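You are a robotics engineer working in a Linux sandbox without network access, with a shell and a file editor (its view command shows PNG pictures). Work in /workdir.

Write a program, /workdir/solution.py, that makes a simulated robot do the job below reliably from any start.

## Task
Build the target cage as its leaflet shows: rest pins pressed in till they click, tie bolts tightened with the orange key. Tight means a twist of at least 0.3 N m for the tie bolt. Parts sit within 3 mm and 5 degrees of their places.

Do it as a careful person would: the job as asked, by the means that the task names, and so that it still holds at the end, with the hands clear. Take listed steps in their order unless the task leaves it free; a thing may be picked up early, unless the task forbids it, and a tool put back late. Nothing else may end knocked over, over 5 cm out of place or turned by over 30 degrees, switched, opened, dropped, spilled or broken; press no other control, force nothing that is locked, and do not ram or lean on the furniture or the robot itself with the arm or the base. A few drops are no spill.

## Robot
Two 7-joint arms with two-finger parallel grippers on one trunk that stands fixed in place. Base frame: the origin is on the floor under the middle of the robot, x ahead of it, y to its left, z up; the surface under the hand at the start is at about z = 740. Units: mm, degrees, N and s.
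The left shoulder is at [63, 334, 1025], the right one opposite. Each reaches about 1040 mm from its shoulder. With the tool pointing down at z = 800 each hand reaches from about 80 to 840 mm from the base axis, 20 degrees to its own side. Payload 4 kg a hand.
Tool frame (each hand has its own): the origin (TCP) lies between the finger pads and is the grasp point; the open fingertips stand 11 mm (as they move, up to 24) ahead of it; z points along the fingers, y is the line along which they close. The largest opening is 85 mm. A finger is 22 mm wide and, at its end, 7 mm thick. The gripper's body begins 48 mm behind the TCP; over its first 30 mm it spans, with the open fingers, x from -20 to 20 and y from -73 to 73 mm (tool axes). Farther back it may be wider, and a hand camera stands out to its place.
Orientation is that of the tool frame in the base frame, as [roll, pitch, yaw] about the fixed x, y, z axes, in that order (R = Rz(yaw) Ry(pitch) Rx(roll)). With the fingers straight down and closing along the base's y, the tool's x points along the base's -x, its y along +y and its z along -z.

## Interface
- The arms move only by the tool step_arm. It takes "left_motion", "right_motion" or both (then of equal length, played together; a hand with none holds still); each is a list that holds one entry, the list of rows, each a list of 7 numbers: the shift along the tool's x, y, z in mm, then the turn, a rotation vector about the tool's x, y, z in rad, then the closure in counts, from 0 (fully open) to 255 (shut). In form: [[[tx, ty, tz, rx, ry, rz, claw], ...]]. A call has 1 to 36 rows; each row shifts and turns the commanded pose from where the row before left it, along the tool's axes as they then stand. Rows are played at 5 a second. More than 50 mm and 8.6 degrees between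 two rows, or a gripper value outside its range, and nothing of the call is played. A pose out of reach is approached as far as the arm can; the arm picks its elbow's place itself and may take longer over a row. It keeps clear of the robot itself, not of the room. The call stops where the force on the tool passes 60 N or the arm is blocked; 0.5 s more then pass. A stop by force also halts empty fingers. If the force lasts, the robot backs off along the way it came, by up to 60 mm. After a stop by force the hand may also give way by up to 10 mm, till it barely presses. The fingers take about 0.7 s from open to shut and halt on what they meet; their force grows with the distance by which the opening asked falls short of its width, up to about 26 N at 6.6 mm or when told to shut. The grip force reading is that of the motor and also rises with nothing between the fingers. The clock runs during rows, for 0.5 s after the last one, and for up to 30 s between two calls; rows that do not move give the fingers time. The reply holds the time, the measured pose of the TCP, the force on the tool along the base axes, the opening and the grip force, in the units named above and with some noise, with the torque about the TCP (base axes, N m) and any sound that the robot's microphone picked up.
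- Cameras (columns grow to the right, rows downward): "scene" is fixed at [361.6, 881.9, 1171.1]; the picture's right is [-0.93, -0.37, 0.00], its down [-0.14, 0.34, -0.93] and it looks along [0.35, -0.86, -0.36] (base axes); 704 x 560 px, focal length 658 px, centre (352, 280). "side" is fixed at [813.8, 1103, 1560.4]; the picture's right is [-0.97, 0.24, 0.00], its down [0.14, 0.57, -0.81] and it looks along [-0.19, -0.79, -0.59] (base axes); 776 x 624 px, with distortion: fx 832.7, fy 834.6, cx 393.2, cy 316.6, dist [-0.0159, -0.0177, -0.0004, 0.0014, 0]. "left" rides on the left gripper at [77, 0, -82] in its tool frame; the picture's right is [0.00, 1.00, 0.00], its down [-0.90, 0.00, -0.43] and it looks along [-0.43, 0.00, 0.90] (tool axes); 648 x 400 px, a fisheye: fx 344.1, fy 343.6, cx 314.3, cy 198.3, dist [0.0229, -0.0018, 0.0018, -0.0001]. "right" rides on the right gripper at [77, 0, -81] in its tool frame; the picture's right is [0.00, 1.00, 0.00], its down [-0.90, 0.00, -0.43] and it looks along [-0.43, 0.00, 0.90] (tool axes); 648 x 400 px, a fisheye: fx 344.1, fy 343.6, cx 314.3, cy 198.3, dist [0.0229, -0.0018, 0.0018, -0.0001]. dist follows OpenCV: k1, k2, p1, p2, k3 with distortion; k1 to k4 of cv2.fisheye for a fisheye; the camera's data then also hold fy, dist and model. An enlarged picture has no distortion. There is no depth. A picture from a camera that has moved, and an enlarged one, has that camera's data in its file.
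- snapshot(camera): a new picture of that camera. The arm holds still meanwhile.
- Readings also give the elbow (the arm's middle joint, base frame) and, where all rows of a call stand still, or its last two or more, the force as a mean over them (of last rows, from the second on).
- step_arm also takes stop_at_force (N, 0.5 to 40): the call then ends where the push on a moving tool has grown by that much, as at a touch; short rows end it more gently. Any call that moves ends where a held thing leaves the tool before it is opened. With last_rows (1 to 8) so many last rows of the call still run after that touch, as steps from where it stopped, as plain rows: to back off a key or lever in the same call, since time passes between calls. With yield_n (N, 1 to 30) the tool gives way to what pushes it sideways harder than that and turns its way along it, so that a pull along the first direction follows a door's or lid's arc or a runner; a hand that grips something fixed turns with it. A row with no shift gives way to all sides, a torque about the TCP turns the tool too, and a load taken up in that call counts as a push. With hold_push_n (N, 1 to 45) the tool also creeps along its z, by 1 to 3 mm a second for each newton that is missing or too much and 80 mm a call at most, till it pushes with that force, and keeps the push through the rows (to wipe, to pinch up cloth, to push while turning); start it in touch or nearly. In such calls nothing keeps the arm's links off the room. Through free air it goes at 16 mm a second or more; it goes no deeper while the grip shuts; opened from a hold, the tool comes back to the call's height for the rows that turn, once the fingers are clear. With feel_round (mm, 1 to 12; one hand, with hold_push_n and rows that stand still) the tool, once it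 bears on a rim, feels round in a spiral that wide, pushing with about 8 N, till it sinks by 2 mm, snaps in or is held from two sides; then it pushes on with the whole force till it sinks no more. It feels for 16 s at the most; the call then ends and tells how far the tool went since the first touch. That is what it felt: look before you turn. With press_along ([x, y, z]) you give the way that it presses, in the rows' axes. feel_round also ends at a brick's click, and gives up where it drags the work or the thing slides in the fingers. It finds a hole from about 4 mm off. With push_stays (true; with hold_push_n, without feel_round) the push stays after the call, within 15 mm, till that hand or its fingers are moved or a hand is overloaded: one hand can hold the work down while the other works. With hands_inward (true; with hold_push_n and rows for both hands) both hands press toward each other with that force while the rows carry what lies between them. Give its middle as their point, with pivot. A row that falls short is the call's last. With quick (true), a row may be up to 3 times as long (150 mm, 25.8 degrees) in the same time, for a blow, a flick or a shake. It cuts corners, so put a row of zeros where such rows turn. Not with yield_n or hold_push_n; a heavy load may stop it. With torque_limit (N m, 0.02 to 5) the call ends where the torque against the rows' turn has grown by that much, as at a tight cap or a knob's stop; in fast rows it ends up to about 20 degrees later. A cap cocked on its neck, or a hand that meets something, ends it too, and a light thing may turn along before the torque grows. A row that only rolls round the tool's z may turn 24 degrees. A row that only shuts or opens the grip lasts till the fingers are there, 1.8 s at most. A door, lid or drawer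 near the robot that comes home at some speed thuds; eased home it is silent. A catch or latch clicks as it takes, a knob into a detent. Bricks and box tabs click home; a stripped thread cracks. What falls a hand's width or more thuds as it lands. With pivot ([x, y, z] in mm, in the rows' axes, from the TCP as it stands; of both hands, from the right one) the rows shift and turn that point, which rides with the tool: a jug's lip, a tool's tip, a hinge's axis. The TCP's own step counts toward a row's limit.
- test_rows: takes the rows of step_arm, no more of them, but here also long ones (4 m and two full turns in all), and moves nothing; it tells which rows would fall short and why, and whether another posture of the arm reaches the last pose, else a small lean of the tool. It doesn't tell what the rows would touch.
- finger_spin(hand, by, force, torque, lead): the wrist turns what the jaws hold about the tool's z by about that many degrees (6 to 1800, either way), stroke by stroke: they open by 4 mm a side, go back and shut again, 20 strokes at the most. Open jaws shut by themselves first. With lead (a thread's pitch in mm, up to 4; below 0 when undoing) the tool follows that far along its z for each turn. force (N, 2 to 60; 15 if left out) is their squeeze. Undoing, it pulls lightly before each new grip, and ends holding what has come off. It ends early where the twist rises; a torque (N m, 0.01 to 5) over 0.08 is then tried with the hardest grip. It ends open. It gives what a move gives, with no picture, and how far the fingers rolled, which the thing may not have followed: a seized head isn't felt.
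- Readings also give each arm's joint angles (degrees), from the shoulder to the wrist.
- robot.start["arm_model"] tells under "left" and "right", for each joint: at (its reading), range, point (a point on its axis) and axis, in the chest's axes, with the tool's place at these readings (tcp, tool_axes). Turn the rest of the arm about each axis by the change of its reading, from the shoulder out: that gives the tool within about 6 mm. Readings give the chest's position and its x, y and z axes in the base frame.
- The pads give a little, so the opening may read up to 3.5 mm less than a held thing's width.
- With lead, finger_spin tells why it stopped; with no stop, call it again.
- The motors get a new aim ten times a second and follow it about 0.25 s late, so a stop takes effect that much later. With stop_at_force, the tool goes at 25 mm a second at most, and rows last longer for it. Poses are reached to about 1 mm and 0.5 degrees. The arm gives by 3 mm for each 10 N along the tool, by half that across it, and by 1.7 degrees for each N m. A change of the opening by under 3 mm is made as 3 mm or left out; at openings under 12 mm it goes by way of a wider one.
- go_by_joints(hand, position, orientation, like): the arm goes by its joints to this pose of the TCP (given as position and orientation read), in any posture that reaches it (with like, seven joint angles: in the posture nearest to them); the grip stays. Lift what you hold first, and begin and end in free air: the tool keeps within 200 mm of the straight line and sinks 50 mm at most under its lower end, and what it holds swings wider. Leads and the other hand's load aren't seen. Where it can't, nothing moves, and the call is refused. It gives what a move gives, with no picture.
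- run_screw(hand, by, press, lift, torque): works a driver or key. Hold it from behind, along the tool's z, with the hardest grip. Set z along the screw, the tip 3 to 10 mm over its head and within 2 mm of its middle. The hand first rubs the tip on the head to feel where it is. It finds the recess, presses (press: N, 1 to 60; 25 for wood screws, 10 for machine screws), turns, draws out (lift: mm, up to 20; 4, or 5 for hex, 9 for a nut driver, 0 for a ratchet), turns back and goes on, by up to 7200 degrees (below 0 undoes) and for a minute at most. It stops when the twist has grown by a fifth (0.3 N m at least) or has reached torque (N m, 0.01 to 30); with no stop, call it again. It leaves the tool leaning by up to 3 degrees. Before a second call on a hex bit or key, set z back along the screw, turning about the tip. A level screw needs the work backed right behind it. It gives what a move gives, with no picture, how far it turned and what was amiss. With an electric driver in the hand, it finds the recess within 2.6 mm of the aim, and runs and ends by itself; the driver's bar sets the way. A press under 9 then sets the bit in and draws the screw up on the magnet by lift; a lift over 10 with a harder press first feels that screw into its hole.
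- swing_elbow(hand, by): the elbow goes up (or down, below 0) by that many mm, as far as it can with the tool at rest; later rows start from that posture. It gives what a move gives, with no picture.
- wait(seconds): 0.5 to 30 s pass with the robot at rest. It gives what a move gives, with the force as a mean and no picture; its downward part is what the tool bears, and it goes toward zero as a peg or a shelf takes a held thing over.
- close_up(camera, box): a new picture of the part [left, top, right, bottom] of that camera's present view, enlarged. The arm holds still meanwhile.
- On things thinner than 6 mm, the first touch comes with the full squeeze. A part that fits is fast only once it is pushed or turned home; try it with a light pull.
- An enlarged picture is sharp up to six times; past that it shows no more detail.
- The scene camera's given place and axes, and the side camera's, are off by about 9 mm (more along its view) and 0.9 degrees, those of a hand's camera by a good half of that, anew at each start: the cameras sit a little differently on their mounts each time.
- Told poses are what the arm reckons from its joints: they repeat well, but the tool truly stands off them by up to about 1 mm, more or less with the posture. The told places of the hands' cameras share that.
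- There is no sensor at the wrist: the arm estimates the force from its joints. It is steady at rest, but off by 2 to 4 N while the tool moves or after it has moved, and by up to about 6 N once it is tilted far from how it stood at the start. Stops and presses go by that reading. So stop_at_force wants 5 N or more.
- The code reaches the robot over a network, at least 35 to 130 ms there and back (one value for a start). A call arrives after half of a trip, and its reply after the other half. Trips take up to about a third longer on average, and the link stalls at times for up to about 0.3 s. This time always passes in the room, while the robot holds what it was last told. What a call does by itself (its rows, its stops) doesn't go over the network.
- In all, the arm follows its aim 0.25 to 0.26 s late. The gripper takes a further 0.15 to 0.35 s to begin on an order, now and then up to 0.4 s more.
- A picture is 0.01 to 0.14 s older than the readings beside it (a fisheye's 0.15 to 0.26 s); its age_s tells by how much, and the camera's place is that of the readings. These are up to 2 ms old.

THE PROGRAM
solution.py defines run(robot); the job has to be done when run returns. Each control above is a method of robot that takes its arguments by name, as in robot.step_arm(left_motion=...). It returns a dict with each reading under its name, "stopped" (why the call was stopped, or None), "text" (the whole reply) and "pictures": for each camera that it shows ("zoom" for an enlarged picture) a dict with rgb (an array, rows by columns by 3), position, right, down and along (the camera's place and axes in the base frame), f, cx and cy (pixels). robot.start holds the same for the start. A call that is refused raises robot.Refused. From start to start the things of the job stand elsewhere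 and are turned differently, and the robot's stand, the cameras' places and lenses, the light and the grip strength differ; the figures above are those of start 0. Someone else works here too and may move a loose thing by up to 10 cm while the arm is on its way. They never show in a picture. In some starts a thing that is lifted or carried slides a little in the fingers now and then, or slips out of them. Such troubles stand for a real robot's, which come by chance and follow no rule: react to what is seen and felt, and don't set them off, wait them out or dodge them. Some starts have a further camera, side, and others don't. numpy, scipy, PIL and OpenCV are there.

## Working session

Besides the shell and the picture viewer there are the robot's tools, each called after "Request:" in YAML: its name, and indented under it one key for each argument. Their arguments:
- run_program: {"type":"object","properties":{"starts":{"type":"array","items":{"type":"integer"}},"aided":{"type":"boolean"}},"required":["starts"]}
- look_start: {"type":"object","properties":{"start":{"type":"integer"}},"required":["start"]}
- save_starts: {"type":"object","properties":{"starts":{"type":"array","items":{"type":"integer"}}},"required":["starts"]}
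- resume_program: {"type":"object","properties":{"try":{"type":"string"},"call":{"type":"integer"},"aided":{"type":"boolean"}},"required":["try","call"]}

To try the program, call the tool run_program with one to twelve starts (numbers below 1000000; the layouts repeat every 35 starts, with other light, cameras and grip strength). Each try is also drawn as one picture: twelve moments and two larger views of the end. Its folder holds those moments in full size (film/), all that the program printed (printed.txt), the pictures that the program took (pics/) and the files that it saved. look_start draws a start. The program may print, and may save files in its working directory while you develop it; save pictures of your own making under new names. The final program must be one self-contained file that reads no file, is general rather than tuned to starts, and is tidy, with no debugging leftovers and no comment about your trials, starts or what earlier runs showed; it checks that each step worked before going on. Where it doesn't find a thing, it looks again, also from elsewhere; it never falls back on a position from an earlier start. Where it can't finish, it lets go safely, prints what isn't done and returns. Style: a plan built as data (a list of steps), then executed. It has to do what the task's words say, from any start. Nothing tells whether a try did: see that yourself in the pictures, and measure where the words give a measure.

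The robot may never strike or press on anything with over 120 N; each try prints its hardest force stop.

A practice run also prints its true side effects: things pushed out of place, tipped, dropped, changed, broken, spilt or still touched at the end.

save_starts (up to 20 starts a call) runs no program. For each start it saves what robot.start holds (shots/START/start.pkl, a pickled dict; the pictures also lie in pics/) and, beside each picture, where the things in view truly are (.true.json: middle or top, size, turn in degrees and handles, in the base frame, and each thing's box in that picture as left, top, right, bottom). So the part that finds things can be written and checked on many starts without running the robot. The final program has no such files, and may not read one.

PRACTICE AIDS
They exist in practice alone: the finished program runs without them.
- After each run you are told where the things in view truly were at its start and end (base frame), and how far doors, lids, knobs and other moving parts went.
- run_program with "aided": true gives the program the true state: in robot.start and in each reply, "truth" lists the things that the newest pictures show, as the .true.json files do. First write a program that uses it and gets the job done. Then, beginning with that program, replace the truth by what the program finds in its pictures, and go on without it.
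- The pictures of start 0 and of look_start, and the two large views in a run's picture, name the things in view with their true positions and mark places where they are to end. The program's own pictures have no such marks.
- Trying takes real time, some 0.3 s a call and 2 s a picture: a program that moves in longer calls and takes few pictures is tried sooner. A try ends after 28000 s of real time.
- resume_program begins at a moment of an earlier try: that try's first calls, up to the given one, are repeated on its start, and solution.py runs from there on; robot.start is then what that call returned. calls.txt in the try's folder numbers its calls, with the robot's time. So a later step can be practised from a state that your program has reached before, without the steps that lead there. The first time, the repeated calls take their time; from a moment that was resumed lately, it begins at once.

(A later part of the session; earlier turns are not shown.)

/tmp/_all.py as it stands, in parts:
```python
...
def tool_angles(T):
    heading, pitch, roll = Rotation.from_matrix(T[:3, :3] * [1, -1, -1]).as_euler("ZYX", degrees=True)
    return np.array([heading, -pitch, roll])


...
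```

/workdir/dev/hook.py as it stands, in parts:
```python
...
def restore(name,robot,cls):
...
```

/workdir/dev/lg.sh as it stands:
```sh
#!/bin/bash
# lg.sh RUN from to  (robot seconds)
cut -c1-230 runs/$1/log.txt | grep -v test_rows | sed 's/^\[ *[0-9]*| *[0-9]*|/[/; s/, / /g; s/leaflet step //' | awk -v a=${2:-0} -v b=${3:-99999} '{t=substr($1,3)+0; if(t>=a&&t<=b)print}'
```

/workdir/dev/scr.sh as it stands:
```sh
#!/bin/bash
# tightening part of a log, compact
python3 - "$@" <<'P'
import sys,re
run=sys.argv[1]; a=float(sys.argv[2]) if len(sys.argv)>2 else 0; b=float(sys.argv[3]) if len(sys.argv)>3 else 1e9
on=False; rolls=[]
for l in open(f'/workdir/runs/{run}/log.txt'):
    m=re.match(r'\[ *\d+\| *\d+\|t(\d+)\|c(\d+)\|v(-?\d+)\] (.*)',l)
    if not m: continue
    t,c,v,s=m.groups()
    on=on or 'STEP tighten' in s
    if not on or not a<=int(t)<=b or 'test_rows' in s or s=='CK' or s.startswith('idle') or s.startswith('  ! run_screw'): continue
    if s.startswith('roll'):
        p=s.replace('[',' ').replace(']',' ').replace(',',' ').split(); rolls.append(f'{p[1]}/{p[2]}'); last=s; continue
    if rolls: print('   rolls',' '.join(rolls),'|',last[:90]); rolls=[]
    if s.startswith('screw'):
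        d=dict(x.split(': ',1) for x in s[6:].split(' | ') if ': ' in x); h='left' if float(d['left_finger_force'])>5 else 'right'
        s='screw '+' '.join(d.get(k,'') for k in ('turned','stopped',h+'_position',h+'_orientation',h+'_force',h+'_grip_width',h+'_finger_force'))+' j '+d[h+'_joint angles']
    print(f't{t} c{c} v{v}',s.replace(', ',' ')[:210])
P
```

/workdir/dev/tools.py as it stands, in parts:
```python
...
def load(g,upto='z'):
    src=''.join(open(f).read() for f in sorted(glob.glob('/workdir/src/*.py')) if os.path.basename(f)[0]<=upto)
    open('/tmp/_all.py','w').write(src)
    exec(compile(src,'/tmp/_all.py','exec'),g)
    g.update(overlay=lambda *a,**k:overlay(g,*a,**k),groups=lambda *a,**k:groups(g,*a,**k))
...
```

View /workdir/v/a.png

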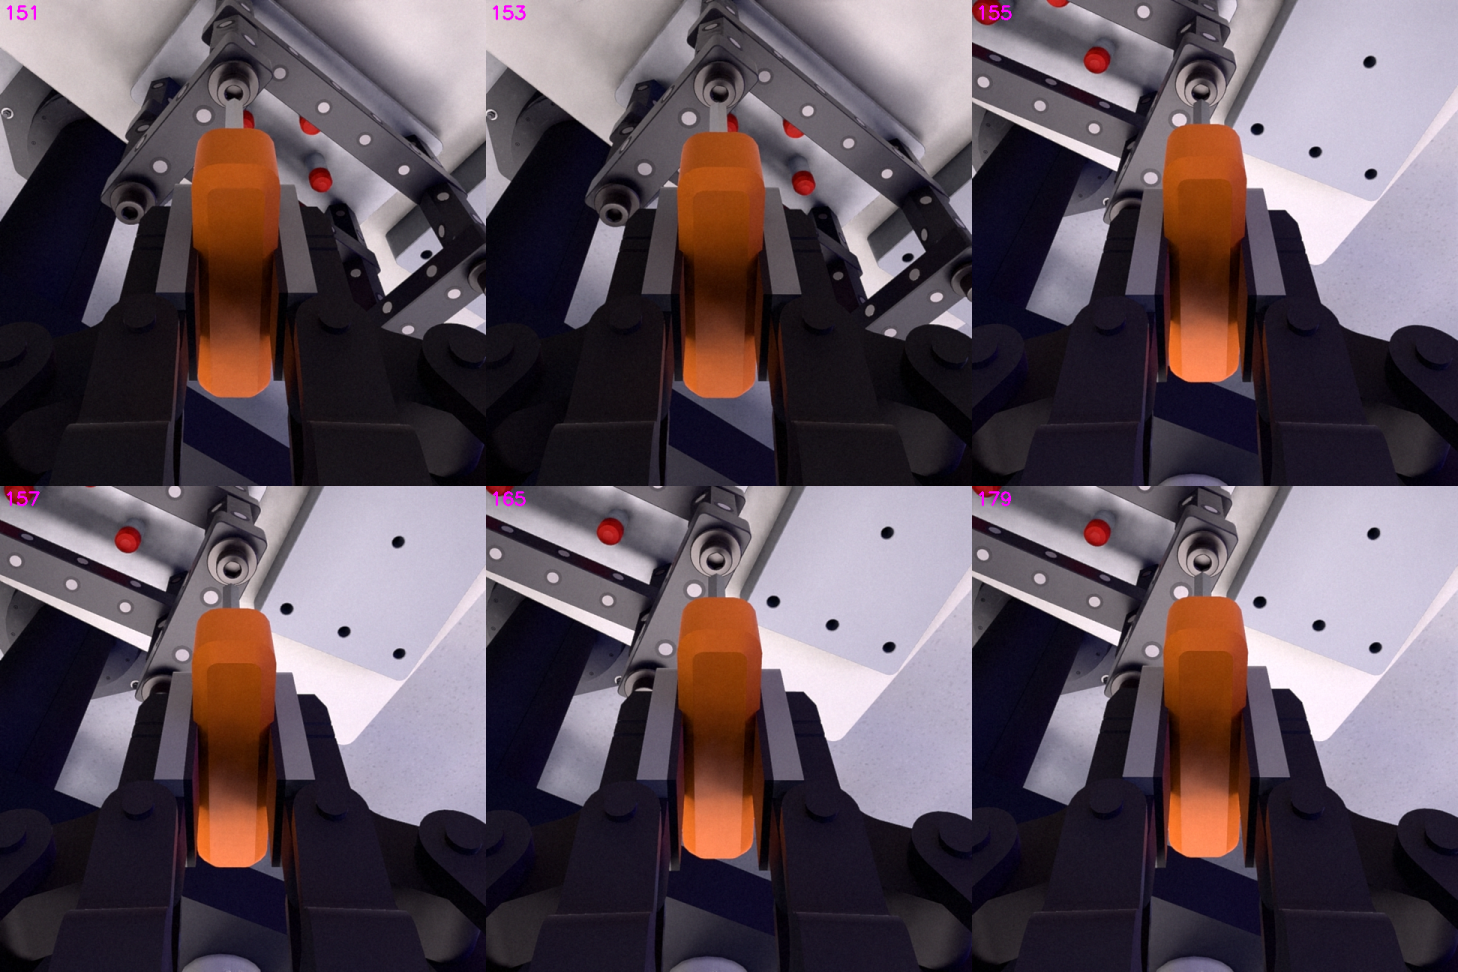

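```bash
cd /workdir/dev; cat > t41.py <<'E'
from rep import *
import sys
for d in sys.argv[1:]:
    D=glob.glob(f'/workdir/runs/{d}')[0]; last={}
    for c in sorted(int(os.path.basename(f)[2:-4]) for f in glob.glob(D+'/ck*.pkl')):
        L=restore(D+f'/ck{c}.pkl',None,Fitter)
        for a in L.arms:
            j=np.array(a.reading[a.name+'_joint angles']); k=(j[5]<0,a.is_wound)
            if last.get(a.name)!=k: print(d,c,a.name,j.round().astype(int),a.aim[:3,3].round(),tool_angles(a.aim).round())
            last[a.name]=k
E
python3 t41.py 023_start{38,44,35,68}; python3 - <<'E'
import pickle
s=pickle.load(open('/workdir/shots/0/start.pkl','rb'))
print([j['range'] for j in s['arm_model']['right']['joints']] if 'joints' in s['arm_model']['right'] else s['arm_model']['right'])
E
grep -h unwind ../runs/023_start{38,44}/log.txt | cut -c1-170
```

```text
023_start38 102 right [   0   36   77   73  144  -96 -150] [ 423. -636. 1080.] [-40.   0.  -0.]
023_start38 102 left [ 60  67  66  61 -42  69 -52] [654.  29. 845.] [42. 20. -0.]
023_start38 487 left [-35  22   9  73  -4  85   3] [ 424.  636. 1080.] [40. -0. -0.]
023_start44 106 right [ 24  54  33  72 129 -68 -72] [ 650. -145.  832.] [87. 20.  0.]
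023_start44 106 left [ -73   35  -65   70 -148  -93  155] [ 423.  636. 1080.] [40. -0.  0.]
023_start44 374 left [ 35  39   1  80   6  42 -17] [602. -18. 906.] [-21.  20.  -0.]
023_start35 101 right [   0   38   80   74  142  -97 -148] [ 423. -636. 1080.] [-40.  -0.   0.]
023_start35 101 left [  23   56  -25   64 -135  -67   80] [648.  60. 842.] [44. 20.  0.]
023_start35 122 left [  2  38   3 100  -3  32   2] [581. 331. 815.] [ 0. 10. -0.]
023_start35 241 left [-21  72 -60  86  31  11  40] [706.  24. 842.] [-63.  54.  -0.]
023_start35 260 left [ 19  45  11  79 -16  48  31] [648. 174. 845.] [-33.  10.   0.]
023_start35 279 left [ 38  55 -12 112 -50 -63  19] [625.  13. 840.] [-3. 65.  0.]
023_start35 298 left [ -3  70 -54  41  31  76  66] [718.  93. 859.] [-92.  20.  -0.]
023_start35 372 left [10 47 -1 62 -7 57 28] [720. 172. 907.] [-36.  15.  -0.]
023_start35 625 left [ 39  53  76  61 -52  97 -98] [625. 218. 993.] [118.  -1.   1.]
023_start35 634 left [ 15  38  10  62  -6  80 146] [620. 222. 992.] [-152.    0.    0.]
023_start35 688 left [ 46  39  62  83 -34  78 -24] [549. 225. 973.] [41.  0. -0.]
023_start35 703 left [ 25  36  -7  67   4  78 167] [539.  66. 992.] [161.   0.  -0.]
023_start68 99 right [   1   39   84   74  140  -98 -146] [ 423. -636. 1080.] [-40.   0.   0.]
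023_start68 99 left [  28   57  -18   60 -143  -73   64] [616.  55. 834.] [63. 20.  0.]
023_start68 148 left [ 18  44  -3  84   5  42 -12] [620. 137. 826.] [-11.  10.  -0.]
023_start68 341 left [  84   66   70  104   61  -10 -127] [660.  25. 902.] [ 4. 60. -0.]
023_start68 502 left [  51   52    2   58   35   72 -100] [603. -38. 921.] [39. 35. -0.]
{'at': [23.77, 23.47, -16.0, 69.39, 6.28, 88.02, 141.23], 'range': [[-175.0, 175.0], [-126.0, 126.0], [-175.0, 175.0], [2.0, 145.0], [-175.0, 175.0], [-117.0, 117.0], [-175.0, 175.0]], 'point': [[60.0, -330.0, -128.4], [62.2, -334.9, 0.0], [141.4, -307.0, 193.0], [214.1, -268.3, 386.7], [372.7, -133.0, 380.0], [455.1, -66.6, 376.2], [454.9, -66.5, 208.8]], 'axis': [[0.0, 0.0, 1.0], [-0.4031, 0.9152, 0.0], [-0.3644, -0.1605, -0.9173], [-0.6189, 0.7778, 0.1098], [-0.7796, -0.6253, 0.0355], [-0.6257, 0.7801, 0.0005], [0.001, 0.0002, 1.0]], 'slides': [False, False, False, False, False, False, False], 'tcp': [454.7, -66.5, 66.7], 'tool_axes': [[-1.0, 0.0007, 0.001], [0.0007, 1.0, -0.0002], [-0.001, -0.0002, -1.0]]}
[   4|   2|t2|c2|v-1] unwind right [-1.5, 30.7, -41.1, 68.1, 19.6, 87.7, 143.8] [522.36, -151.21, 1069.88]
[  12|   2|t10|c3|v-1] unwind left [-26.6, 19.7, -48.5, 82.4, 14.6, 84.5, 158.4] [467.4, 276.4, 1084.5]
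[ 119|   6|t73|c55|v14] unwind left [23.0, 22.9, 6.5, 78.7, -159.1, -67.2, 112.5] [604.06, 267.92, 1071.64]
[ 146|   6|t97|c67|v16] unwind right [100.0, 19.6, 95.8, 104.9, 146.0, -56.5, -145.8] [469.44, -118.06, 1071.53]
[ 288|  36|t150|c80|v19] unwind right [16.7, 39.2, 18.9, 63.1, 122.0, -76.2, -88.9] [662.63, -39.39, 1071.61]
[1112|  74|t620|c467|v118] unwind left [-133.0, -60.2, -77.4, 55.7, -74.2, 96.6, 10.4] [682.61, 141.48, 1071.51]
[   3|   2|t2|c2|v-1] unwind right [-14.2, 29.0, -51.7, 74.6, 22.4, 86.6, 144.8] [505.62, -200.87, 1070.05]
[  10|   2|t10|c3|v-1] unwind left [-2.1, 13.4, -30.7, 88.1, 6.9, 80.4, 150.9] [422.0, 183.1, 1073.8]
[ 334|  56|t174|c94|v26] unwind right [1.0, 45.3, 93.6, 73.2, 133.1, -104.3, -140.6] [423.02, -636.01, 1079.7]
[ 801|  71|t476|c354|v90] unwind left [48.7, 52.8, -30.5, 43.1, -108.6, -79.6, 97.1] [621.07, -178.54, 1068.77]
```

```bash
cd /workdir; dev/scr.sh 023_start35 | grep -v "STEP\|  *load" | cut -c1-220 | head -40; echo;  dev/scr.sh 023_start68 | grep -v "STEP" | cut -c1-220 | head -44
```

```text
t795 c593 v153 slide left long bar (0 0 0) 15.0 0.02 [-105.95 56.34 0.0 0.0 0.0 0.0]
t799 c596 v154 take long bar left 15.0 1.0 218 [0.4 0.06 -0.14 -0.0 -0.0 0.22] | err [-0.6 0.4 -0.4] -93.0 0
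t804 c599 v154 grip 23.9 [-0.09 0.51 0.07]
t811 c601 v154 slid [6.51 -3.47 -0.42] None [4.85 -3.24 0.07 -0.34 -0.36 -0.21]
t815 c608 v157 holder plate 0.81 1350 1657 [-0.1 0.08 0.07] -92.78 0.03 | err [0.0 -0.7 -0.2] -93.0 0
t819 c612 v158 take key left 0.0 1.0 122 [-0.05 0.21 0.63 0.15 -0.0 -0.01]
t824 c615 v158 grip 15.7 [-0.06 0.06 -0.07]
t830 c620 v160 holder plate 0.85 1182 1431 [-0.1 -0.56 0.23] -92.96 0.05 | err [-0.1 -1.2 -0.1] -93.0 0
t830 c620 v160 bolt 0.4 46 [-0.19 0.71 0.04] tip [0.05 0.02 90.86] 0.09
t896 c624 v160 screw 0.0 the bit has found no recess [625.2 217.9 981.7] [-179.4 0.6 117.8] [0.8 0.3 0.2] 15.7 37.3 j [39.8 54.2 76.2 62.8 -53.0 96.0 -97.5]
t903 c629 v162 holder plate 0.85 1203 1455 [-0.13 -0.03 0.19] -92.95 0.03 | err [-0.2 -1.3 -0.1] -93.0 0
t903 c629 v162 bolt 0.43 49 [-0.04 0.72 0.03] tip [-0.01 -0.13 90.8] 0.19
t964 c633 v162 screw 461.0  [620.5 222.8 980.6] [-179.6 -0.1 -152.3] [-1.1 -1.9 -0.5] 15.7 36.9 j [15.4 38.5 9.9 63.5 -6.6 78.4 146.0]
t971 c638 v164 holder plate 0.85 1207 1477 [-0.11 0.09 0.28] -92.99 0.04 | err [-0.3 -1.2 -0.0] -93.0 0
t971 c638 v164 bolt 0.51 51 [0.03 0.51 0.04] tip [0.09 -0.1 90.72] 0.17
t1020 c642 v164 screw 510.0 the twist has grown [620.9 221.6 973.0] [-179.8 -0.2 -3.4] [-1.3 0.5 0.2] 16.0 36.7 j [25.4 40.4 29.7 64.9 -19.0 79.1 5.1]
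   rolls 0.07/0.0 0.29/0.0 0.73/0.0 | roll 0.73 0.0 [-2.3, -1.0, -0.5] [-0.0, 0.3] 12.9  
t1029 c652 v166 holder plate 0.84 1421 1882 [0.15 0.34 0.05] -92.92 0.02 | err [-0.2 -0.8 -0.2] -93.0 0
t1029 c652 v166 bolt 0.34 42 [-0.18 0.59 0.05] tip [-0.03 -0.1 90.81] 0.25
t1096 c656 v166 screw 441.0  [611.8 62.8 980.9] [-179.9 0.1 -175.2] [-1.4 0.7 -1.0] 15.7 36.7 j [25.7 45.4 -0.1 50.1 -0.1 84.4 149.5]
t1104 c661 v168 holder plate 0.83 1395 1852 [0.1 0.11 0.07] -92.97 0.03 | err [-0.1 0.3 -0.2] -93.0 0
t1104 c661 v168 bolt 0.36 44 [-0.15 0.39 0.04] tip [-0.17 -0.31 90.87] 0.35
t1157 c665 v168 screw 535.0 the twist has grown [612.3 62.1 972.9] [-179.6 -0.3 -62.2] [-2.5 1.0 -0.6] 16.0 36.2 j [30.9 45.3 12.5 52.0 -8.8 82.9 41.2]
   rolls 0.06/0.0 0.27/0.0 0.67/0.0 | roll 0.67 0.0 [-0.9, 0.0, -2.5] [0.0, 1.1] 48.3  
t1166 c675 v170 holder plate 0.87 1054 1177 [-0.83 -0.67 0.28] -93.55 0.04 | err [0.1 -0.4 -0.0] -94.0 0
t1166 c675 v170 bolt 0.4 49 [0.13 0.35 0.01] tip [0.14 -0.19 90.65] 0.17
t1230 c679 v170 screw 654.0  [548.6 225.2 980.4] [-179.9 0.1 -147.9] [-2.0 1.0 0.1] 15.7 36.6 j [14.5 28.6 4.1 80.7 -2.1 70.5 137.7]
t1237 c684 v172 holder plate 0.88 1040 1160 [-0.0 -0.1 0.26] -93.58 0.05 | err [0.1 -0.5 -0.0] -94.0 0
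t1237 c684 v172 bolt 0.52 56 [0.17 0.35 0.03] tip [0.31 -0.09 90.37] 0.14
t1284 c688 v172 screw 459.0 the twist has grown [549.1 225.2 972.9] [179.7 -0.3 41.2] [-2.2 0.6 -1.1] 16.0 36.3 j [46.4 38.9 61.8 83.0 -34.5 78.1 -24.4]
   rolls 0.25/0.0 0.24/0.0 0.54/0.0 | roll 0.54 0.0 [-2.7, -0.1, -1.6] [0.0, 1.0] -17.7  
t1293 c698 v174 holder plate 0.84 1378 1659 [-0.05 0.31 0.08] -93.71 0.06 | err [0.0 -0.2 -0.2] -94.0 0
t1293 c698 v174 bolt 0.36 46 [0.2 0.12 0.02] tip [0.69 -0.07 90.43] 0.13
t1357 c702 v174 screw 693.0  [539.2 65.6 980.0] [179.8 -0.5 161.2] [-1.0 0.9 -1.4] 15.7 36.7 j [25.3 36.0 -6.7 68.3 4.1 76.4 167.1]
t1365 c707 v176 holder plate 0.84 1369 1649 [0.13 0.34 0.05] -93.7 0.05 | err [0.2 0.2 -0.2] -94.0 0
t1365 c707 v176 bolt 0.36 44 [0.28 0.1 0.0] tip [1.46 0.08 90.32] 0.56
t1430 c711 v176 screw 173.0 the twist has grown [539.1 65.8 973.0] [-179.8 -0.4 -32.3] [-0.3 1.3 -0.4] 16.0 36.7 j [52.1 39.7 45.0 71.9 -27.4 78.5 23.5]
   rolls 0.11/0.0 0.44/0.0 0.6/0.0 | roll 0.6 0.0 [-4.1, -0.2, -1.4] [-0.0, 0.3] 31.1  
t1440 c719 v176   ! step_arm None stopped in row 14 (left hand): the arm was blocked; the commanded pose is now the measured one
t1440 c719 v176 TROUBLE the left arm did not get through: stopped in row 14 (left hand): the arm was blocked; the commanded pose is now the measured one

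t850 c607 v145 take key left 0.0 1.0 118 [0.27 -0.37 0.55 -0.15 0.13 0.07]
t856 c610 v145 grip 15.6 [-0.14 0.1 0.48]
t862 c614 v146 load key 0.94 106 [0.19 -0.21 3.81 -0.1 -0.3 0.14]
t862 c615 v147 holder plate 0.86 1354 1598 [0.05 0.34 0.11] -87.09 0.03 | err [-0.3 0.1 0.2] -87.0 0
t862 c615 v147 bolt 0.34 43 [-0.1 0.19 0.02] tip [0.47 -0.06 95.16] 0.14
t922 c619 v147 screw 683.0  [667.6 184.9 984.3] [179.9 0.1 -158.7] [-0.2 -1.6 -0.9] 16.0 38.8 j [9.8 48.1 -10.1 45.0 7.6 87.3 141.8]
t929 c623 v148 load key 0.89 96 [0.03 0.03 -0.06 -0.04 0.14 0.02]
t929 c624 v149 holder plate 0.87 1311 1537 [0.19 -0.14 0.09] -87.08 0.03 | err [-0.1 -0.0 0.2] -87.0 0
t929 c624 v149 bolt 0.4 48 [-0.07 0.21 0.04] tip [0.71 0.03 95.09] 0.28
t979 c628 v149 screw 373.0 the twist has grown [668.3 184.4 979.8] [179.8 -0.3 63.0] [-0.1 -2.1 -1.2] 16.0 38.9 j [26.5 49.7 36.9 47.1 -27.0 89.3 -63.4]
   rolls 0.11/0.0 0.08/0.0 0.77/0.0 | roll 0.77 0.0 [1.4, -3.0, -0.5] [0.0, 1.2] -56.2  
t994 c640 v150 load key 0.84 102 [-0.15 -0.1 3.28 -0.02 -0.58 -0.08]
t994 c641 v151 holder rack 0.85 363 456 [0.19 -0.44 -0.08] 0.36 0.01
t1000 c643 v151 lower 26.0 0.01 0.01 [0.23 -0.69] [-0.7 1.6 6.0] 
t1003 c648 v153 holder rack 0.74 248 373 [-0.43 0.33 -0.11] 0.52 0.01
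t1003 c648 v153 inspect key 1.0 122 [1.05 -0.92 0.68 0.3 0.05 -0.19]
t1003 c649 v153 slide left long bar (0 0 0) 10.0 0.01 [-66.22 35.21 0.0 0.0 0.0 0.0]
t1008 c652 v154 take long bar left 10.0 1.0 217 [0.5 0.42 -0.08 0.04 -0.05 -0.21] | err [0.4 0.6 -0.0] 93.0 0
t1013 c655 v154 grip 24.0 [-0.5 0.02 -0.31]
t1018 c657 v154 slid [6.76 -3.99 0.31] None [5.25 -3.08 -0.31 -0.31 -0.5 -0.27]
t1023 c664 v157 holder plate 0.82 1237 1470 [-0.21 0.07 0.22] -87.45 0.03 | err [-0.6 0.5 0.3] -87.0 0
t1026 c668 v158 take key left 0.0 1.0 122 [0.02 -0.07 0.43 -0.21 0.09 0.02]
t1032 c671 v158 grip 15.6 [-0.51 -0.44 -0.48]
t1037 c675 v159 load key 0.71 94 [0.11 -0.33 0.04 0.03 -0.12 0.17]
t1037 c676 v160 holder plate 0.7 1219 1918 [0.19 0.55 0.06] -87.36 0.02 | err [-0.4 1.1 0.1] -87.0 0
t1037 c676 v160 bolt 0.28 39 [-0.04 0.33 0.03] tip [-0.03 -0.37 90.42] 0.18
t1100 c680 v160 screw 673.0  [616.0 57.0 979.3] [180.0 -0.2 -167.9] [-1.0 -1.1 -0.4] 15.6 39.3 j [22.9 47.2 -8.3 47.3 5.9 85.9 139.0]
t1107 c684 v161 load key 0.81 95 [-0.04 0.17 0.3 -0.09 -0.06 0.04]
t1107 c685 v162 holder plate 0.8 1376 1918 [0.52 -0.08 0.09] -87.64 0.01 | err [0.2 1.0 0.2] -87.0 0
t1107 c685 v162 bolt 0.32 42 [-0.06 0.48 0.04] tip [-0.16 -0.07 90.72] 0.14
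t1154 c689 v162 screw 458.0 the twist has grown [616.5 56.9 972.8] [179.8 0.0 40.3] [0.1 0.0 0.5] 16.0 38.9 j [39.1 48.6 35.0 50.1 -25.7 87.0 -53.3]
   rolls -0.09/0.0 0.35/0.0 0.49/0.0 0.52/0.0 | roll 0.52 0.0 [-0.7, -0.7, 0.4] [-0.0, 1.1] -43.4  
t1166 c700 v163 load key 0.64 74 [0.32 -0.46 -0.22 -0.02 -0.36 0.04]
t1166 c701 v164 holder plate 0.04 40 1139 [-0.27 -0.25 0.0] -87.44 0.0
t1166 c701 v164 TROUBLE the plate is not where it was
t1170 c704 v165 load key 0.63 74 [-0.09 0.2 -0.06 -0.05 0.33 -0.06]
t1170 c705 v166 holder rack 0.88 381 461 [0.42 -0.61 -0.12] 0.45 0.02
t1174 c707 v166 lower 26.0 27.37 27.37 [-0.64 0.18] [-0.6 -1.0 0.4] 
t1177 c710 v167 load key 0.75 87 [0.03 0.07 0.04 -0.13 0.46 -0.07]
t1177 c711 v168 holder rack 0.89 386 460 [0.07 0.1 -0.13] 0.45 0.02
t1181 c713 v168 lower 26.0 27.04 27.04 [0.33 -0.8] [0.2 -0.2 2.0] 
t1183 c716 v169 load key 0.78 97 [0.1 -0.01 -0.0 -0.17 0.79 0.01]
t1183 c717 v170 holder rack 0.89 380 458 [0.05 -0.04 -0.08] 0.53 0.01
t1188 c719 v170 lower 26.0 27.2 27.2 [-0.41 -0.79] [-0.7 -0.2 1.8] 
```

```bash
cd /workdir; dev/lg.sh 023_start36 180 520 | grep -v "holder\| check\|  push" | cut -c1-170; grep -h idle runs/023_start35/log.txt | cut -d']' -f2 | paste -s | sed 's/\t idle//g'
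```

```text
[t190|c108|v26] take short bar left 10.0 0.99 199 [-0.92 0.05 0.2 -0.44 -0.03 0.0] | err [-0.7 -0.8 -2.8] -85.0 0
[t195|c111|v26] grip 24.1 [0.03 -0.14 0.29]
[t200|c115|v27] load short bar 0.97 167 [-0.28 -0.22 -0.04 0.0 0.34 -0.31] | err [-1.3 -0.8 -2.6] -30.0 0
[t203|c117|v27] lower 0.0 -0.19 -0.19 [0.81 -0.31] [0.7 -0.2 2.5] 
[t206|c121|v28] inspect short bar 0.99 198 [0.89 -0.48 0.03 -0.19 -0.31 -0.4] | err [-1.1 -0.8 -2.7] -30.0 0
[t206|c121|v28] STEP 2: the rest pin at 0 16 on the plate
[t212|c125|v29] take rest pin left 25.0 0.82 38 [-0.59 -0.13 0.03 -0.06 -0.56 0.0]
[t217|c128|v29] grip 14.3 [-0.2 -0.36 0.44]
[t222|c131|v29]   ! step_arm None stopped in row 12 (left hand): the held thing left the tool; the commanded pose is now the measured one
[t222|c131|v29] TROUBLE the left arm did not get through: stopped in row 12 (left hand): the held thing left the tool; the commanded pose is now the measured one
[t235|c145|v33] review 4 False {'rest pin': 1}
[t235|c145|v33] review 4 True {}
[t235|c145|v33] STEP 2: the rest pin at 0 16 on the plate
[t247|c149|v34] take rest pin left 20.0 0.9 63 [-0.08 0.36 0.05 0.01 -0.63 0.57]
[t252|c152|v34] grip 15.0 [-0.51 -0.27 -0.33]
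[t258|c156|v35] load rest pin 0.89 97 [-0.14 0.6 -0.09 0.1 -0.1 0.04]
[t263|c160|v36] push 3.73 [0.0 0.1 -0.16 0.09] [-2.9 -0.5 7.5] 
[t264|c161|v36] push 2.93 [0.5 -0.2 0.24 -0.14] [-4.3 -0.7 10.7] 
[t265|c162|v36] push 2.23 [1.2 -0.3 -0.56 -0.02] [-4.4 -1.1 13.3] 
[t266|c163|v36]   ! step_arm snap None
[t266|c163|v36] push -1.07 [0.7 -0.7 0.2 -0.58] [-1.4 -0.7 13.3] snap
[t267|c164|v36] lower 10.0 3.73 -0.97 [0.45 -0.9] [1.7 -3.2 1.1] snap
[t270|c169|v38] inspect rest pin 0.88 61 [1.14 -0.35 0.01 -0.48 -1.17 -0.12] | err [16.2 -1.6 15.9] -90.0 0
[t270|c169|v38] STEP 2: the rest pin at -34 -12 on the plate
[t275|c173|v39] take rest pin left 25.0 0.72 35 [0.06 0.48 0.03 0.15 -0.43 0.05]
[t281|c176|v39] grip 15.0 [-0.34 0.13 0.14]
[t286|c180|v40] load rest pin 0.88 77 [-0.58 0.7 -0.16 0.08 3.06 0.03]
[t288|c183|v42] load rest pin 0.87 80 [-0.48 -0.26 -0.06 -0.03 3.19 -0.01]
[t290|c186|v44] load rest pin 0.86 81 [-0.48 -0.09 -0.03 -0.07 3.14 -0.02]
[t292|c189|v46] load rest pin 0.84 82 [-0.55 0.43 -0.04 0.09 3.03 0.02]
[t293|c192|v48] load rest pin 0.82 88 [-0.41 -0.68 0.13 -0.05 3.0 -0.01]
[t295|c195|v50] load rest pin 0.88 97 [0.46 -0.01 0.0 -0.03 -3.17 -0.0]
[t296|c198|v52] load rest pin 0.84 92 [-0.49 0.07 0.05 -0.06 2.98 -0.01]
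[t298|c201|v54] load rest pin 0.87 86 [0.54 0.34 0.1 0.04 -3.2 0.01]
[t300|c204|v56] load rest pin 0.84 86 [-0.54 -0.22 0.0 -0.07 3.01 -0.01]
[t301|c207|v58] load rest pin 0.86 83 [0.46 -0.0 -0.01 -0.07 -3.21 -0.01]
[t303|c210|v60] load rest pin 0.84 84 [-0.55 0.52 -0.03 0.05 3.02 0.01]
[t305|c213|v62] load rest pin 0.85 98 [-0.42 -0.72 0.13 -0.06 3.11 -0.01]
[t306|c216|v64] load rest pin 0.83 91 [0.0 0.09 0.07 -0.07 -0.07 -0.01]
[t312|c220|v65] push 6.43 [1.7 -0.8 -0.08 -0.29] [-2.2 2.4 10.3] 
[t313|c221|v65] push 6.43 [1.7 -0.9 -0.11 -0.39] [0.1 1.5 14.5] 
[t314|c222|v65] push 6.43 [2.0 -0.5 -0.43 -0.09] [3.3 0.8 17.4] 
[t315|c223|v65] push 6.43 [1.4 -1.1 0.34 -0.61] [5.6 -1.7 20.6] 
[t316|c224|v65] push 6.33 [1.4 0.0 -0.46 -0.19] [7.0 -2.8 25.3] 
[t317|c225|v65] push 5.73 [0.4 0.1 -0.17 0.15] [6.3 -2.7 28.8] 
[t318|c226|v65] push 4.43 [0.1 -0.2 0.29 -0.08] [5.7 -1.6 32.6] 
[t319|c227|v65] lower 10.0 7.23 4.43 [-0.21 0.13] [-1.2 -0.7 2.6] 
[t322|c230|v66] load rest pin 0.85 92 [-0.39 0.13 -0.3 -0.04 -0.23 -0.01]
[t327|c234|v67] push 4.9 [0.4 -0.2 0.0 0.0] [-5.3 0.9 10.3] 
[t328|c235|v67] push 4.4 [1.4 -0.8 -0.08 -0.29] [-3.7 0.5 13.0] 
[t329|c236|v67] push 4.3 [1.6 -0.9 -0.08 -0.29] [-1.7 -1.2 16.9] 
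[t330|c237|v67] push 4.2 [1.9 -0.6 -0.41 0.01] [0.4 -1.7 19.3] 
[t331|c238|v67] push 4.2 [1.4 -0.9 -0.04 -0.51] [2.3 -2.4 22.9] 
[t332|c239|v67] push 4.2 [1.2 -0.7 -0.06 -0.61] [6.2 -4.4 24.9] 
[t333|c240|v67] push 4.1 [1.4 -0.8 -0.0 -0.0] [7.3 -3.9 29.4] 
[t334|c241|v67] lower 10.0 5.0 4.2 [0.35 -0.34] [-0.2 -1.3 0.7] 
[t336|c242|v67] TROUBLE the rest pin does not go into its place
[t340|c245|v68] load rest pin 0.87 97 [0.49 0.07 -0.01 0.01 -3.05 0.0]
[t342|c248|v70] load rest pin 0.85 97 [-0.59 -0.39 0.01 -0.08 3.03 -0.01]
[t343|c251|v72] load rest pin 0.88 97 [0.52 0.33 0.02 -0.01 -3.08 -0.0]
[t345|c254|v74] load rest pin 0.84 95 [-0.58 -0.35 0.02 -0.09 2.93 -0.01]
[t347|c257|v76] load rest pin 0.87 91 [0.57 0.31 0.05 0.0 -2.99 0.0]
[t348|c260|v78] load rest pin 0.85 97 [-0.58 -0.3 0.03 -0.1 2.97 -0.01]
[t350|c263|v80] load rest pin 0.88 99 [0.5 -0.04 0.0 -0.1 -3.18 -0.02]
[t352|c266|v82] load rest pin 0.87 96 [-0.01 0.05 0.02 -0.11 -0.01 -0.02]
[t357|c270|v83] push 5.04 [0.0 -0.2 -0.14 -0.14] [-2.4 2.6 7.1] 
[t358|c271|v83] push 4.94 [0.4 -0.5 -0.28 -0.14] [-3.5 2.8 11.3] 
[t359|c272|v83] lower 10.0 5.24 5.34 [0.36 0.83] [-1.5 0.6 0.1] 
[t362|c275|v84] load rest pin 0.88 98 [-0.03 -0.04 0.02 -0.11 0.01 -0.02]
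[t367|c279|v85] push 4.89 [0.0 -0.1 -0.14 -0.14] [-1.9 2.2 8.6] 
[t368|c280|v85] push 4.79 [0.4 -0.7 -0.21 0.07] [-2.5 2.5 12.5] 
[t369|c281|v85] lower 10.0 5.09 5.09 [0.1 -0.23] [0.6 0.8 2.6] 
[t372|c284|v86] load rest pin 0.85 93 [-0.02 -0.01 0.01 -0.1 -0.02 -0.02]
[t377|c288|v87] push 4.88 [0.2 -0.3 0.0 0.0] [-3.3 3.4 9.0] 
[t378|c289|v87] push 4.38 [0.7 -0.8 -0.28 -0.14] [-3.2 2.8 12.3] 
[t379|c290|v87] lower 10.0 4.98 4.78 [0.9 -0.16] [-1.5 0.6 2.4] 
[t382|c293|v88] load rest pin 0.82 69 [-0.69 0.44 -0.05 0.09 2.99 0.01]
[t384|c296|v90] load rest pin 0.86 72 [0.46 0.06 -0.04 0.09 -3.04 0.02]
[t385|c299|v92] load rest pin 0.84 71 [-0.55 0.03 0.09 0.11 3.08 0.02]
[t387|c302|v94] load rest pin 0.87 74 [0.47 -0.01 -0.03 0.12 -3.11 0.02]
[t413|c322|v99] review 4 False {'rest pin': 1}
[t413|c322|v99] review 4 True {}
[t413|c322|v99] STEP 2: the rest pin at -34 -12 on the plate
[t428|c326|v100] take rest pin left -25.0 0.95 136 [-0.16 -0.27 0.04 -0.23 -0.2 0.04]
[t434|c329|v100] grip 15.0 [0.61 -0.38 0.3]
[t440|c333|v101] load rest pin 0.99 122 [-0.07 0.33 -0.03 0.02 -0.04 0.04]
[t445|c337|v102] push 4.67 [0.3 -0.2 -0.3 -0.07] [-1.0 3.9 9.6] 
[t446|c338|v102] push 3.97 [0.6 -0.8 -0.19 -0.06] [-1.7 4.4 12.6] 
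[t447|c339|v102]   ! step_arm snap None
[t447|c339|v102] push -0.23 [0.2 -0.3 -0.09 -0.25] [-0.8 3.4 12.0] snap
[t448|c340|v102] lower 10.0 4.97 0.07 [-0.19 -0.24] [1.3 3.3 1.6] snap
[t451|c345|v104] inspect rest pin 1.0 117 [0.05 -0.18 0.14 0.73 0.23 0.12]
[t451|c345|v104] STEP 2: the rest pin at 34 -12 on the plate
[t460|c349|v105] take long bar left 20.0 0.84 179 [-0.6 -0.5 0.54 0.53 -0.13 0.07] | err [-1.0 -1.2 -2.7] -92.0 0
[t466|c352|v105] grip 24.1 [0.2 1.4 -0.37]
[t471|c356|v106] load long bar 0.97 121 [0.12 -0.21 -0.37 -0.04 0.09 0.17] | err [-1.6 -0.5 -2.0] -165.0 0
[t475|c358|v106] lower 0.0 1.82 1.82 [1.49 0.35] [-2.0 0.5 1.8] 
[t478|c362|v107] inspect long bar 0.95 194 [-0.09 0.07 0.76 -0.15 -0.21 -0.13] | err [-1.5 -0.9 -2.9] -165.0 0
[t478|c362|v107] STEP 2: the rest pin at 34 -12 on the plate
[t482|c365|v107] unwind left [-165.7 -29.9 -171.9 65.7 -176.1 -66.3 155.9] [670.58 242.87 1067.13]
[t499|c370|v108] take rest pin left -10.0 0.84 110 [-0.19 -2.09 -3.2 6.07 0.08 4.33]
[t504|c373|v108] grip 15.0 [-0.23 -0.62 0.25]
[t506|c374|v108] TROUBLE the rest pin can't be brought to its place as it sits in the fingers
[t513|c377|v109] load rest pin 0.94 99 [0.4 -0.06 0.84 0.03 -2.71 0.11]
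[t515|c379|v110] load rest pin 0.94 97 [0.07 -0.18 0.03 0.0 -0.12 -0.0]
[t518|c381|v110] lower 0.0 2.11 2.11 [0.47 -0.52] [0.5 -0.8 1.8] 
 idle -0.16 0.15 -0.03 -0.03 -0.06 0.01 -0.06 -0.01 0.06 -0.16 0.19 0.03 0.0 -0.08 -0.18 -0.15 -0.2 0.01
```

```bash
cd /workdir; dev/lg.sh 023_start36 960 1090 | grep -v "holder\|  push" | cut -c1-170; echo; dev/lg.sh 023_start37 800 960 | grep -v "holder\|  push" | cut -c1-170 | head -50
```

```text
[t962|c733|v197] grip 12.9 [0.25 1.06 -0.15]
[t968|c737|v198] load tie bolt 0.88 45 [1.23 0.01 0.66 0.01 -0.35 0.01] | err [-0.9 -0.2 -2.9] -43.0 0
[t980|c741|v199] lower 127.5 -0.31 -0.31 [0.03 -0.42] [-1.4 0.8 1.2] 
[t985|c746|v201] inspect tie bolt 0.84 83 [0.21 -0.12 -0.01 -0.41 -0.08 0.06] | err [-1.7 -1.4 -2.6] -44.0 0
[t985|c746|v201] STEP 7: the tie bolt at 80 36 on the plate
[t994|c752|v202] take tie bolt right 25.0 0.96 90 [-1.27 1.17 0.26 -0.22 0.55 0.07] | err [-1.9 -1.0 -2.9] -90.0 0
[t999|c755|v202] grip 11.6 [-0.09 0.93 2.16]
[t1003|c759|v203] load tie bolt 0.79 49 [2.92 -0.58 -0.67 -0.07 0.57 -0.03] | err [1.1 0.3 -1.3] -74.0 1
[t1011|c763|v204] push 118.85 [2.3 -0.1 0.02 -0.41] [0.6 -0.9 2.2] 
[t1012|c764|v204] lower 127.5 119.35 119.05 [-0.37 0.49] [1.65 -0.13 1.79] 
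[t1015|c767|v205] load tie bolt 0.77 43 [-0.24 0.34 -0.19 0.04 1.45 0.01] | err [2.2 0.6 -1.8] -75.0 1
[t1019|c770|v206] lower 127.5 128.13 128.13 [-0.68 0.32] [0.6 0.7 0.7] 
[t1021|c773|v207] load tie bolt 0.77 42 [-2.66 0.17 4.7 -0.08 -5.86 -0.04] | err [-5.5 -1.7 -6.5] -75.0 3
[t1024|c776|v209] load tie bolt 0.78 43 [0.05 -0.03 -0.05 -0.03 0.02 -0.01] | err [-4.6 -1.3 -7.3] -75.0 3
[t1039|c781|v210] push -3.17 [0.9 1.3 0.0 0.0] [0.3 0.2 0.5] 
[t1040|c782|v210] push -6.37 [-0.6 -1.7 0.08 0.02] [0.9 -0.4 -0.5] 
[t1041|c783|v210] lower 127.5 122.83 -7.47 [0.28 0.58] [-0.4 0.0 -0.6] 
[t1049|c786|v211] load tie bolt 0.31 34 [-0.25 -0.02 -0.22 0.02 0.41 0.01]
[t1065|c790|v212] lower 127.5 -3.9 -3.9 [1.7 0.7] [1.0 -0.5 -0.2] 
[t1069|c795|v214] inspect tie bolt 0.09 19 [0.06 0.02 0.01 -0.02 0.01 0.03]
[t1069|c795|v214] TROUBLE the tie bolt is not where it was put
[t1081|c808|v218] check short bar [714.71 -66.26 865.29] 0.24 0.08
[t1081|c808|v218] check post [750.71 -66.2 834.79] 0.2 0.01
[t1081|c808|v218] review 4 False {'short bar': 1 'post': 1}
[t1081|c808|v218] review 4 True {}
[t1081|c808|v218] STEP 5: the post at 80 36 on the plate
[t1081|c808|v218] TROUBLE there is no way to bring a post to its seat
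[t1081|c808|v218] GIVE UP dev stop
[t1081|c808|v218] end

[t800|c574|v147] push 117.4 [4.2 1.9 0.6 -1.91] [-1.3 -2.0 1.2] 
[t801|c575|v147] lower 127.5 117.9 117.4 [4.7 2.64] [-1.26 -1.98 0.93] 
[t804|c578|v148] load tie bolt 0.71 89 [-3.5 -0.28 4.84 0.08 5.64 0.03] | err [5.7 3.9 -5.5] -73.0 1
[t806|c581|v150] load tie bolt 0.7 83 [-3.59 -0.57 4.45 0.09 -1.29 0.03] | err [1.0 2.3 -11.8] -73.0 7
[t814|c585|v151] push 114.22 [5.0 1.6 0.86 -1.83] [1.7 -0.2 1.2] 
[t815|c586|v151] lower 127.5 115.52 114.22 [5.51 1.87] [1.99 -0.16 1.45] 
[t818|c589|v152] load tie bolt 0.66 75 [0.14 0.08 0.1 -0.17 0.27 -0.04] | err [2.8 2.9 -12.6] -73.0 6
[t834|c594|v153] push 0.76 [0.6 0.9 0.0 0.0] [-0.8 -0.6 3.2] 
[t835|c595|v153] push -2.74 [0.1 0.0 -0.03 0.1] [-0.4 0.3 3.8] 
[t836|c596|v153] lower 127.5 114.66 -2.64 [0.68 -0.12] [-1.0 0.6 1.3] 
[t839|c601|v155] inspect tie bolt 0.17 32 [0.17 -0.09 -0.12 -0.01 -0.22 -0.08] | err [-0.4 0.3 -18.2] 152.0 0
[t839|c601|v155] TROUBLE the tie bolt is not where it was put
[t854|c614|v159] review 4 False {}
[t854|c614|v159] STEP 7: the tie bolt at 80 -36 on the plate
[t859|c618|v160] take tie bolt right 20.0 0.99 94 [0.12 1.52 0.24 0.21 0.4 0.09]
[t864|c621|v160] grip 12.9 [0.41 0.63 -0.14]
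[t869|c625|v161] load tie bolt 0.84 63 [-0.18 -0.71 0.04 -0.03 0.45 -0.01]
[t881|c629|v162] lower 127.5 -0.36 -0.36 [-0.83 0.64] [2.6 0.8 0.6] 
[t884|c634|v164] inspect tie bolt 0.69 72 [0.23 0.25 0.49 0.18 0.32 0.23] | err [-1.1 0.8 -17.6] 152.0 0
[t884|c634|v164] STEP 7: the tie bolt at -80 -36 on the plate
[t884|c634|v164] TROUBLE there is no way to bring a tie bolt to its seat
[t900|c647|v168] check tie bolt [711.27 121.28 750.22] 0.68 0.79
[t900|c647|v168] review 4 False {}
[t900|c647|v168] STEP 7: the tie bolt at -80 -36 on the plate
[t900|c647|v168] TROUBLE there is no way to bring a tie bolt to its seat
[t905|c651|v168] unwind right [6.5 36.7 22.8 62.2 132.2 -91.0 -77.1] [625.55 -197.09 1069.93]
[t933|c664|v172] check tie bolt [711.27 121.28 750.22] 0.69 0.55
[t933|c664|v172] review 4 False {}
[t933|c664|v172] STEP 7: the tie bolt at -80 -36 on the plate
[t933|c664|v172] TROUBLE there is no way to bring a tie bolt to its seat
[t938|c668|v172] unwind right [2.8 36.5 15.0 61.3 136.6 -89.0 -79.7] [625.87 -197.05 1069.87]
```

```bash
cd /workdir; dev/lg.sh 023_start59 680 960 | grep -v "holder\|  push" | cut -c1-170 | head -50; echo; dev/lg.sh 023_start68 640 850 | grep -v "holder\|  push" | cut -c1-170 | grep -i "bolt\|lower\|grip\|early\|TROUBLE"
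```

```text
[t681|c515|v131] load tie bolt 0.58 40 [0.15 -1.14 0.08 0.11 1.51 0.05] | err [3.1 0.0 5.4] -44.0 1
[t698|c520|v132] push 6.55 [0.1 0.0 -0.02 -0.1] [-7.6 2.9 7.4] 
[t699|c521|v132] push 6.45 [0.2 0.1 -0.14 -0.17] [-7.9 3.2 10.6] 
[t700|c522|v132] lower 127.5 6.55 6.45 [1.05 0.01] [-4.7 2.2 -1.8] 
[t704|c526|v133] load tie bolt 0.28 11 [-0.06 -0.05 -0.01 0.06 -0.57 0.03]
[t720|c531|v134] push 7.16 [-0.1 -0.1 -0.09 -0.39] [-6.9 2.3 9.8] 
[t720|c532|v134] push 6.96 [0.4 -0.2 -0.02 0.31] [-8.0 3.6 14.2] 
[t722|c533|v134] lower 127.5 7.96 7.76 [2.38 0.1] [-2.3 1.5 0.8] 
[t722|c533|v134] TROUBLE the tie bolt has left the fingers
[t735|c547|v138] review 4 False {'tie bolt': 1}
[t735|c547|v138] review 4 True {'tie bolt': 1}
[t763|c556|v140] unwind right [-1.6 34.7 73.4 73.5 146.8 -94.7 -151.3] [422.81 -636.07 1079.7]
[t782|c564|v142] review 8 True {'tie bolt': 1}
[t813|c578|v146] review 12 True {'tie bolt': 1}
[t850|c590|v150] review 16 True {'tie bolt': 1}
[t887|c596|v151] unwind right [-1.5 34.6 73.3 73.4 147.1 -94.6 -151.3] [422.74 -636.17 1079.74]
[t909|c606|v154] review 20 True {'tie bolt': 1}
[t954|c620|v158] review 24 True {'tie bolt': 1}
[t954|c620|v158] GIVE UP not to be found: tie bolt
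[t954|c620|v158] end

[t649|c472|v113] lower 127.5 -0.17 -0.17 [0.17 0.4] [-2.6 0.6 2.8] 
[t652|c477|v115] inspect tie bolt 0.75 76 [1.29 0.02 5.89 0.21 -1.56 0.12] | err [3.2 1.3 5.9] -96.0 0
[t652|c477|v115] STEP 7: the tie bolt at 80 36 on the plate
[t655|c481|v116] take tie bolt left 25.0 0.82 82 [0.01 -0.14 -0.13 -0.01 -1.08 -0.18] | err [2.6 0.9 5.8] -96.0 0
[t660|c484|v116] grip 0.0 [-0.07 0.21 1.4]
[t660|c484|v116] TROUBLE the fingers did not get the tie bolt
[t692|c502|v120] STEP 7: the tie bolt at 80 36 on the plate
[t698|c506|v121] take tie bolt left 25.0 0.74 73 [-0.9 0.78 -8.43 0.54 1.38 0.09] | err [-2.3 1.4 -2.6] -95.0 0
[t698|c506|v121] STEP 7: the tie bolt at 80 36 on the plate
[t700|c510|v122] take tie bolt left 25.0 0.81 77 [-0.62 0.12 0.05 0.13 0.21 0.02] | err [-1.5 1.0 -2.5] -95.0 0
[t705|c513|v122] grip 13.3 [-0.4 -0.26 1.78]
[t714|c517|v123] load tie bolt 0.76 59 [0.21 0.02 0.03 -0.16 0.66 -0.07] | err [0.4 1.1 -2.1] -79.0 1
[t726|c521|v124] lower 127.5 -2.07 -2.07 [0.05 0.3] [-4.1 1.4 0.2] 
[t730|c526|v126] inspect tie bolt 0.69 73 [-0.27 0.45 0.54 0.34 0.48 -0.17] | err [-0.5 1.8 0.5] -78.0 0
[t730|c526|v126] STEP 7: the tie bolt at -80 -36 on the plate
[t732|c530|v127] take tie bolt left 20.0 0.99 105 [0.01 0.62 0.04 -0.18 -0.04 0.05] | err [0.5 1.6 1.0] -89.0 0
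[t738|c533|v127] grip 13.3 [0.35 -0.49 0.35]
[t743|c537|v128] load tie bolt 0.91 74 [0.02 -0.25 -0.28 -0.23 1.3 -0.08] | err [0.9 1.1 -0.1] -53.0 0
[t752|c542|v129] lower 127.5 118.91 116.71 [4.7 -2.48] [-0.24 1.16 -0.64] 
[t755|c545|v130] load tie bolt 0.84 61 [-0.28 -0.14 -0.28 -0.11 -0.64 -0.04] | err [0.6 -0.3 -0.6] -51.0 1
[t762|c550|v131] lower 127.5 117.65 116.95 [3.99 -1.84] [-1.29 0.98 -0.92] 
[t765|c553|v132] load tie bolt 0.84 61 [0.03 0.08 -0.08 -0.04 -0.26 -0.01] | err [0.6 -0.2 -1.3] -49.0 1
[t778|c557|v133] lower 127.5 -0.5 -0.5 [-1.47 1.14] [-3.9 -1.0 1.0] 
[t781|c562|v135] inspect tie bolt 0.85 95 [-0.02 0.04 0.76 0.0 0.28 0.1] | err [-0.8 0.4 0.8] -48.0 0
[t781|c562|v135] STEP 7: the tie bolt at 80 -36 on the plate
[t791|c569|v136] take tie bolt right 20.0 1.0 108 [0.08 0.22 0.14 0.06 -0.14 -0.05]
[t796|c572|v136] grip 12.8 [0.48 0.48 -0.06]
[t801|c576|v137] load tie bolt 0.97 111 [0.1 0.26 -0.23 -0.05 1.54 -0.02]
[t809|c581|v138] lower 127.5 119.11 117.91 [2.77 -0.55] [-1.59 -0.31 1.34] 
[t812|c584|v139] load tie bolt 0.86 91 [-0.12 -0.16 -0.35 0.46 0.13 0.16]
[t820|c589|v140] lower 127.5 118.5 118.0 [2.82 -0.08] [-1.27 -0.79 1.91] 
[t823|c592|v141] load tie bolt 0.91 100 [0.08 0.19 -0.35 0.19 -0.34 0.07]
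[t836|c596|v142] lower 127.5 0.23 0.23 [-0.57 -0.77] [-5.8 -3.1 3.6] 
[t840|c601|v144] inspect tie bolt 0.83 93 [-0.16 0.17 0.44 0.06 0.19 -0.33] | err [-0.4 0.2 -17.5] 154.0 0
[t840|c601|v144] STEP tighten the tie bolt at -80 36
```

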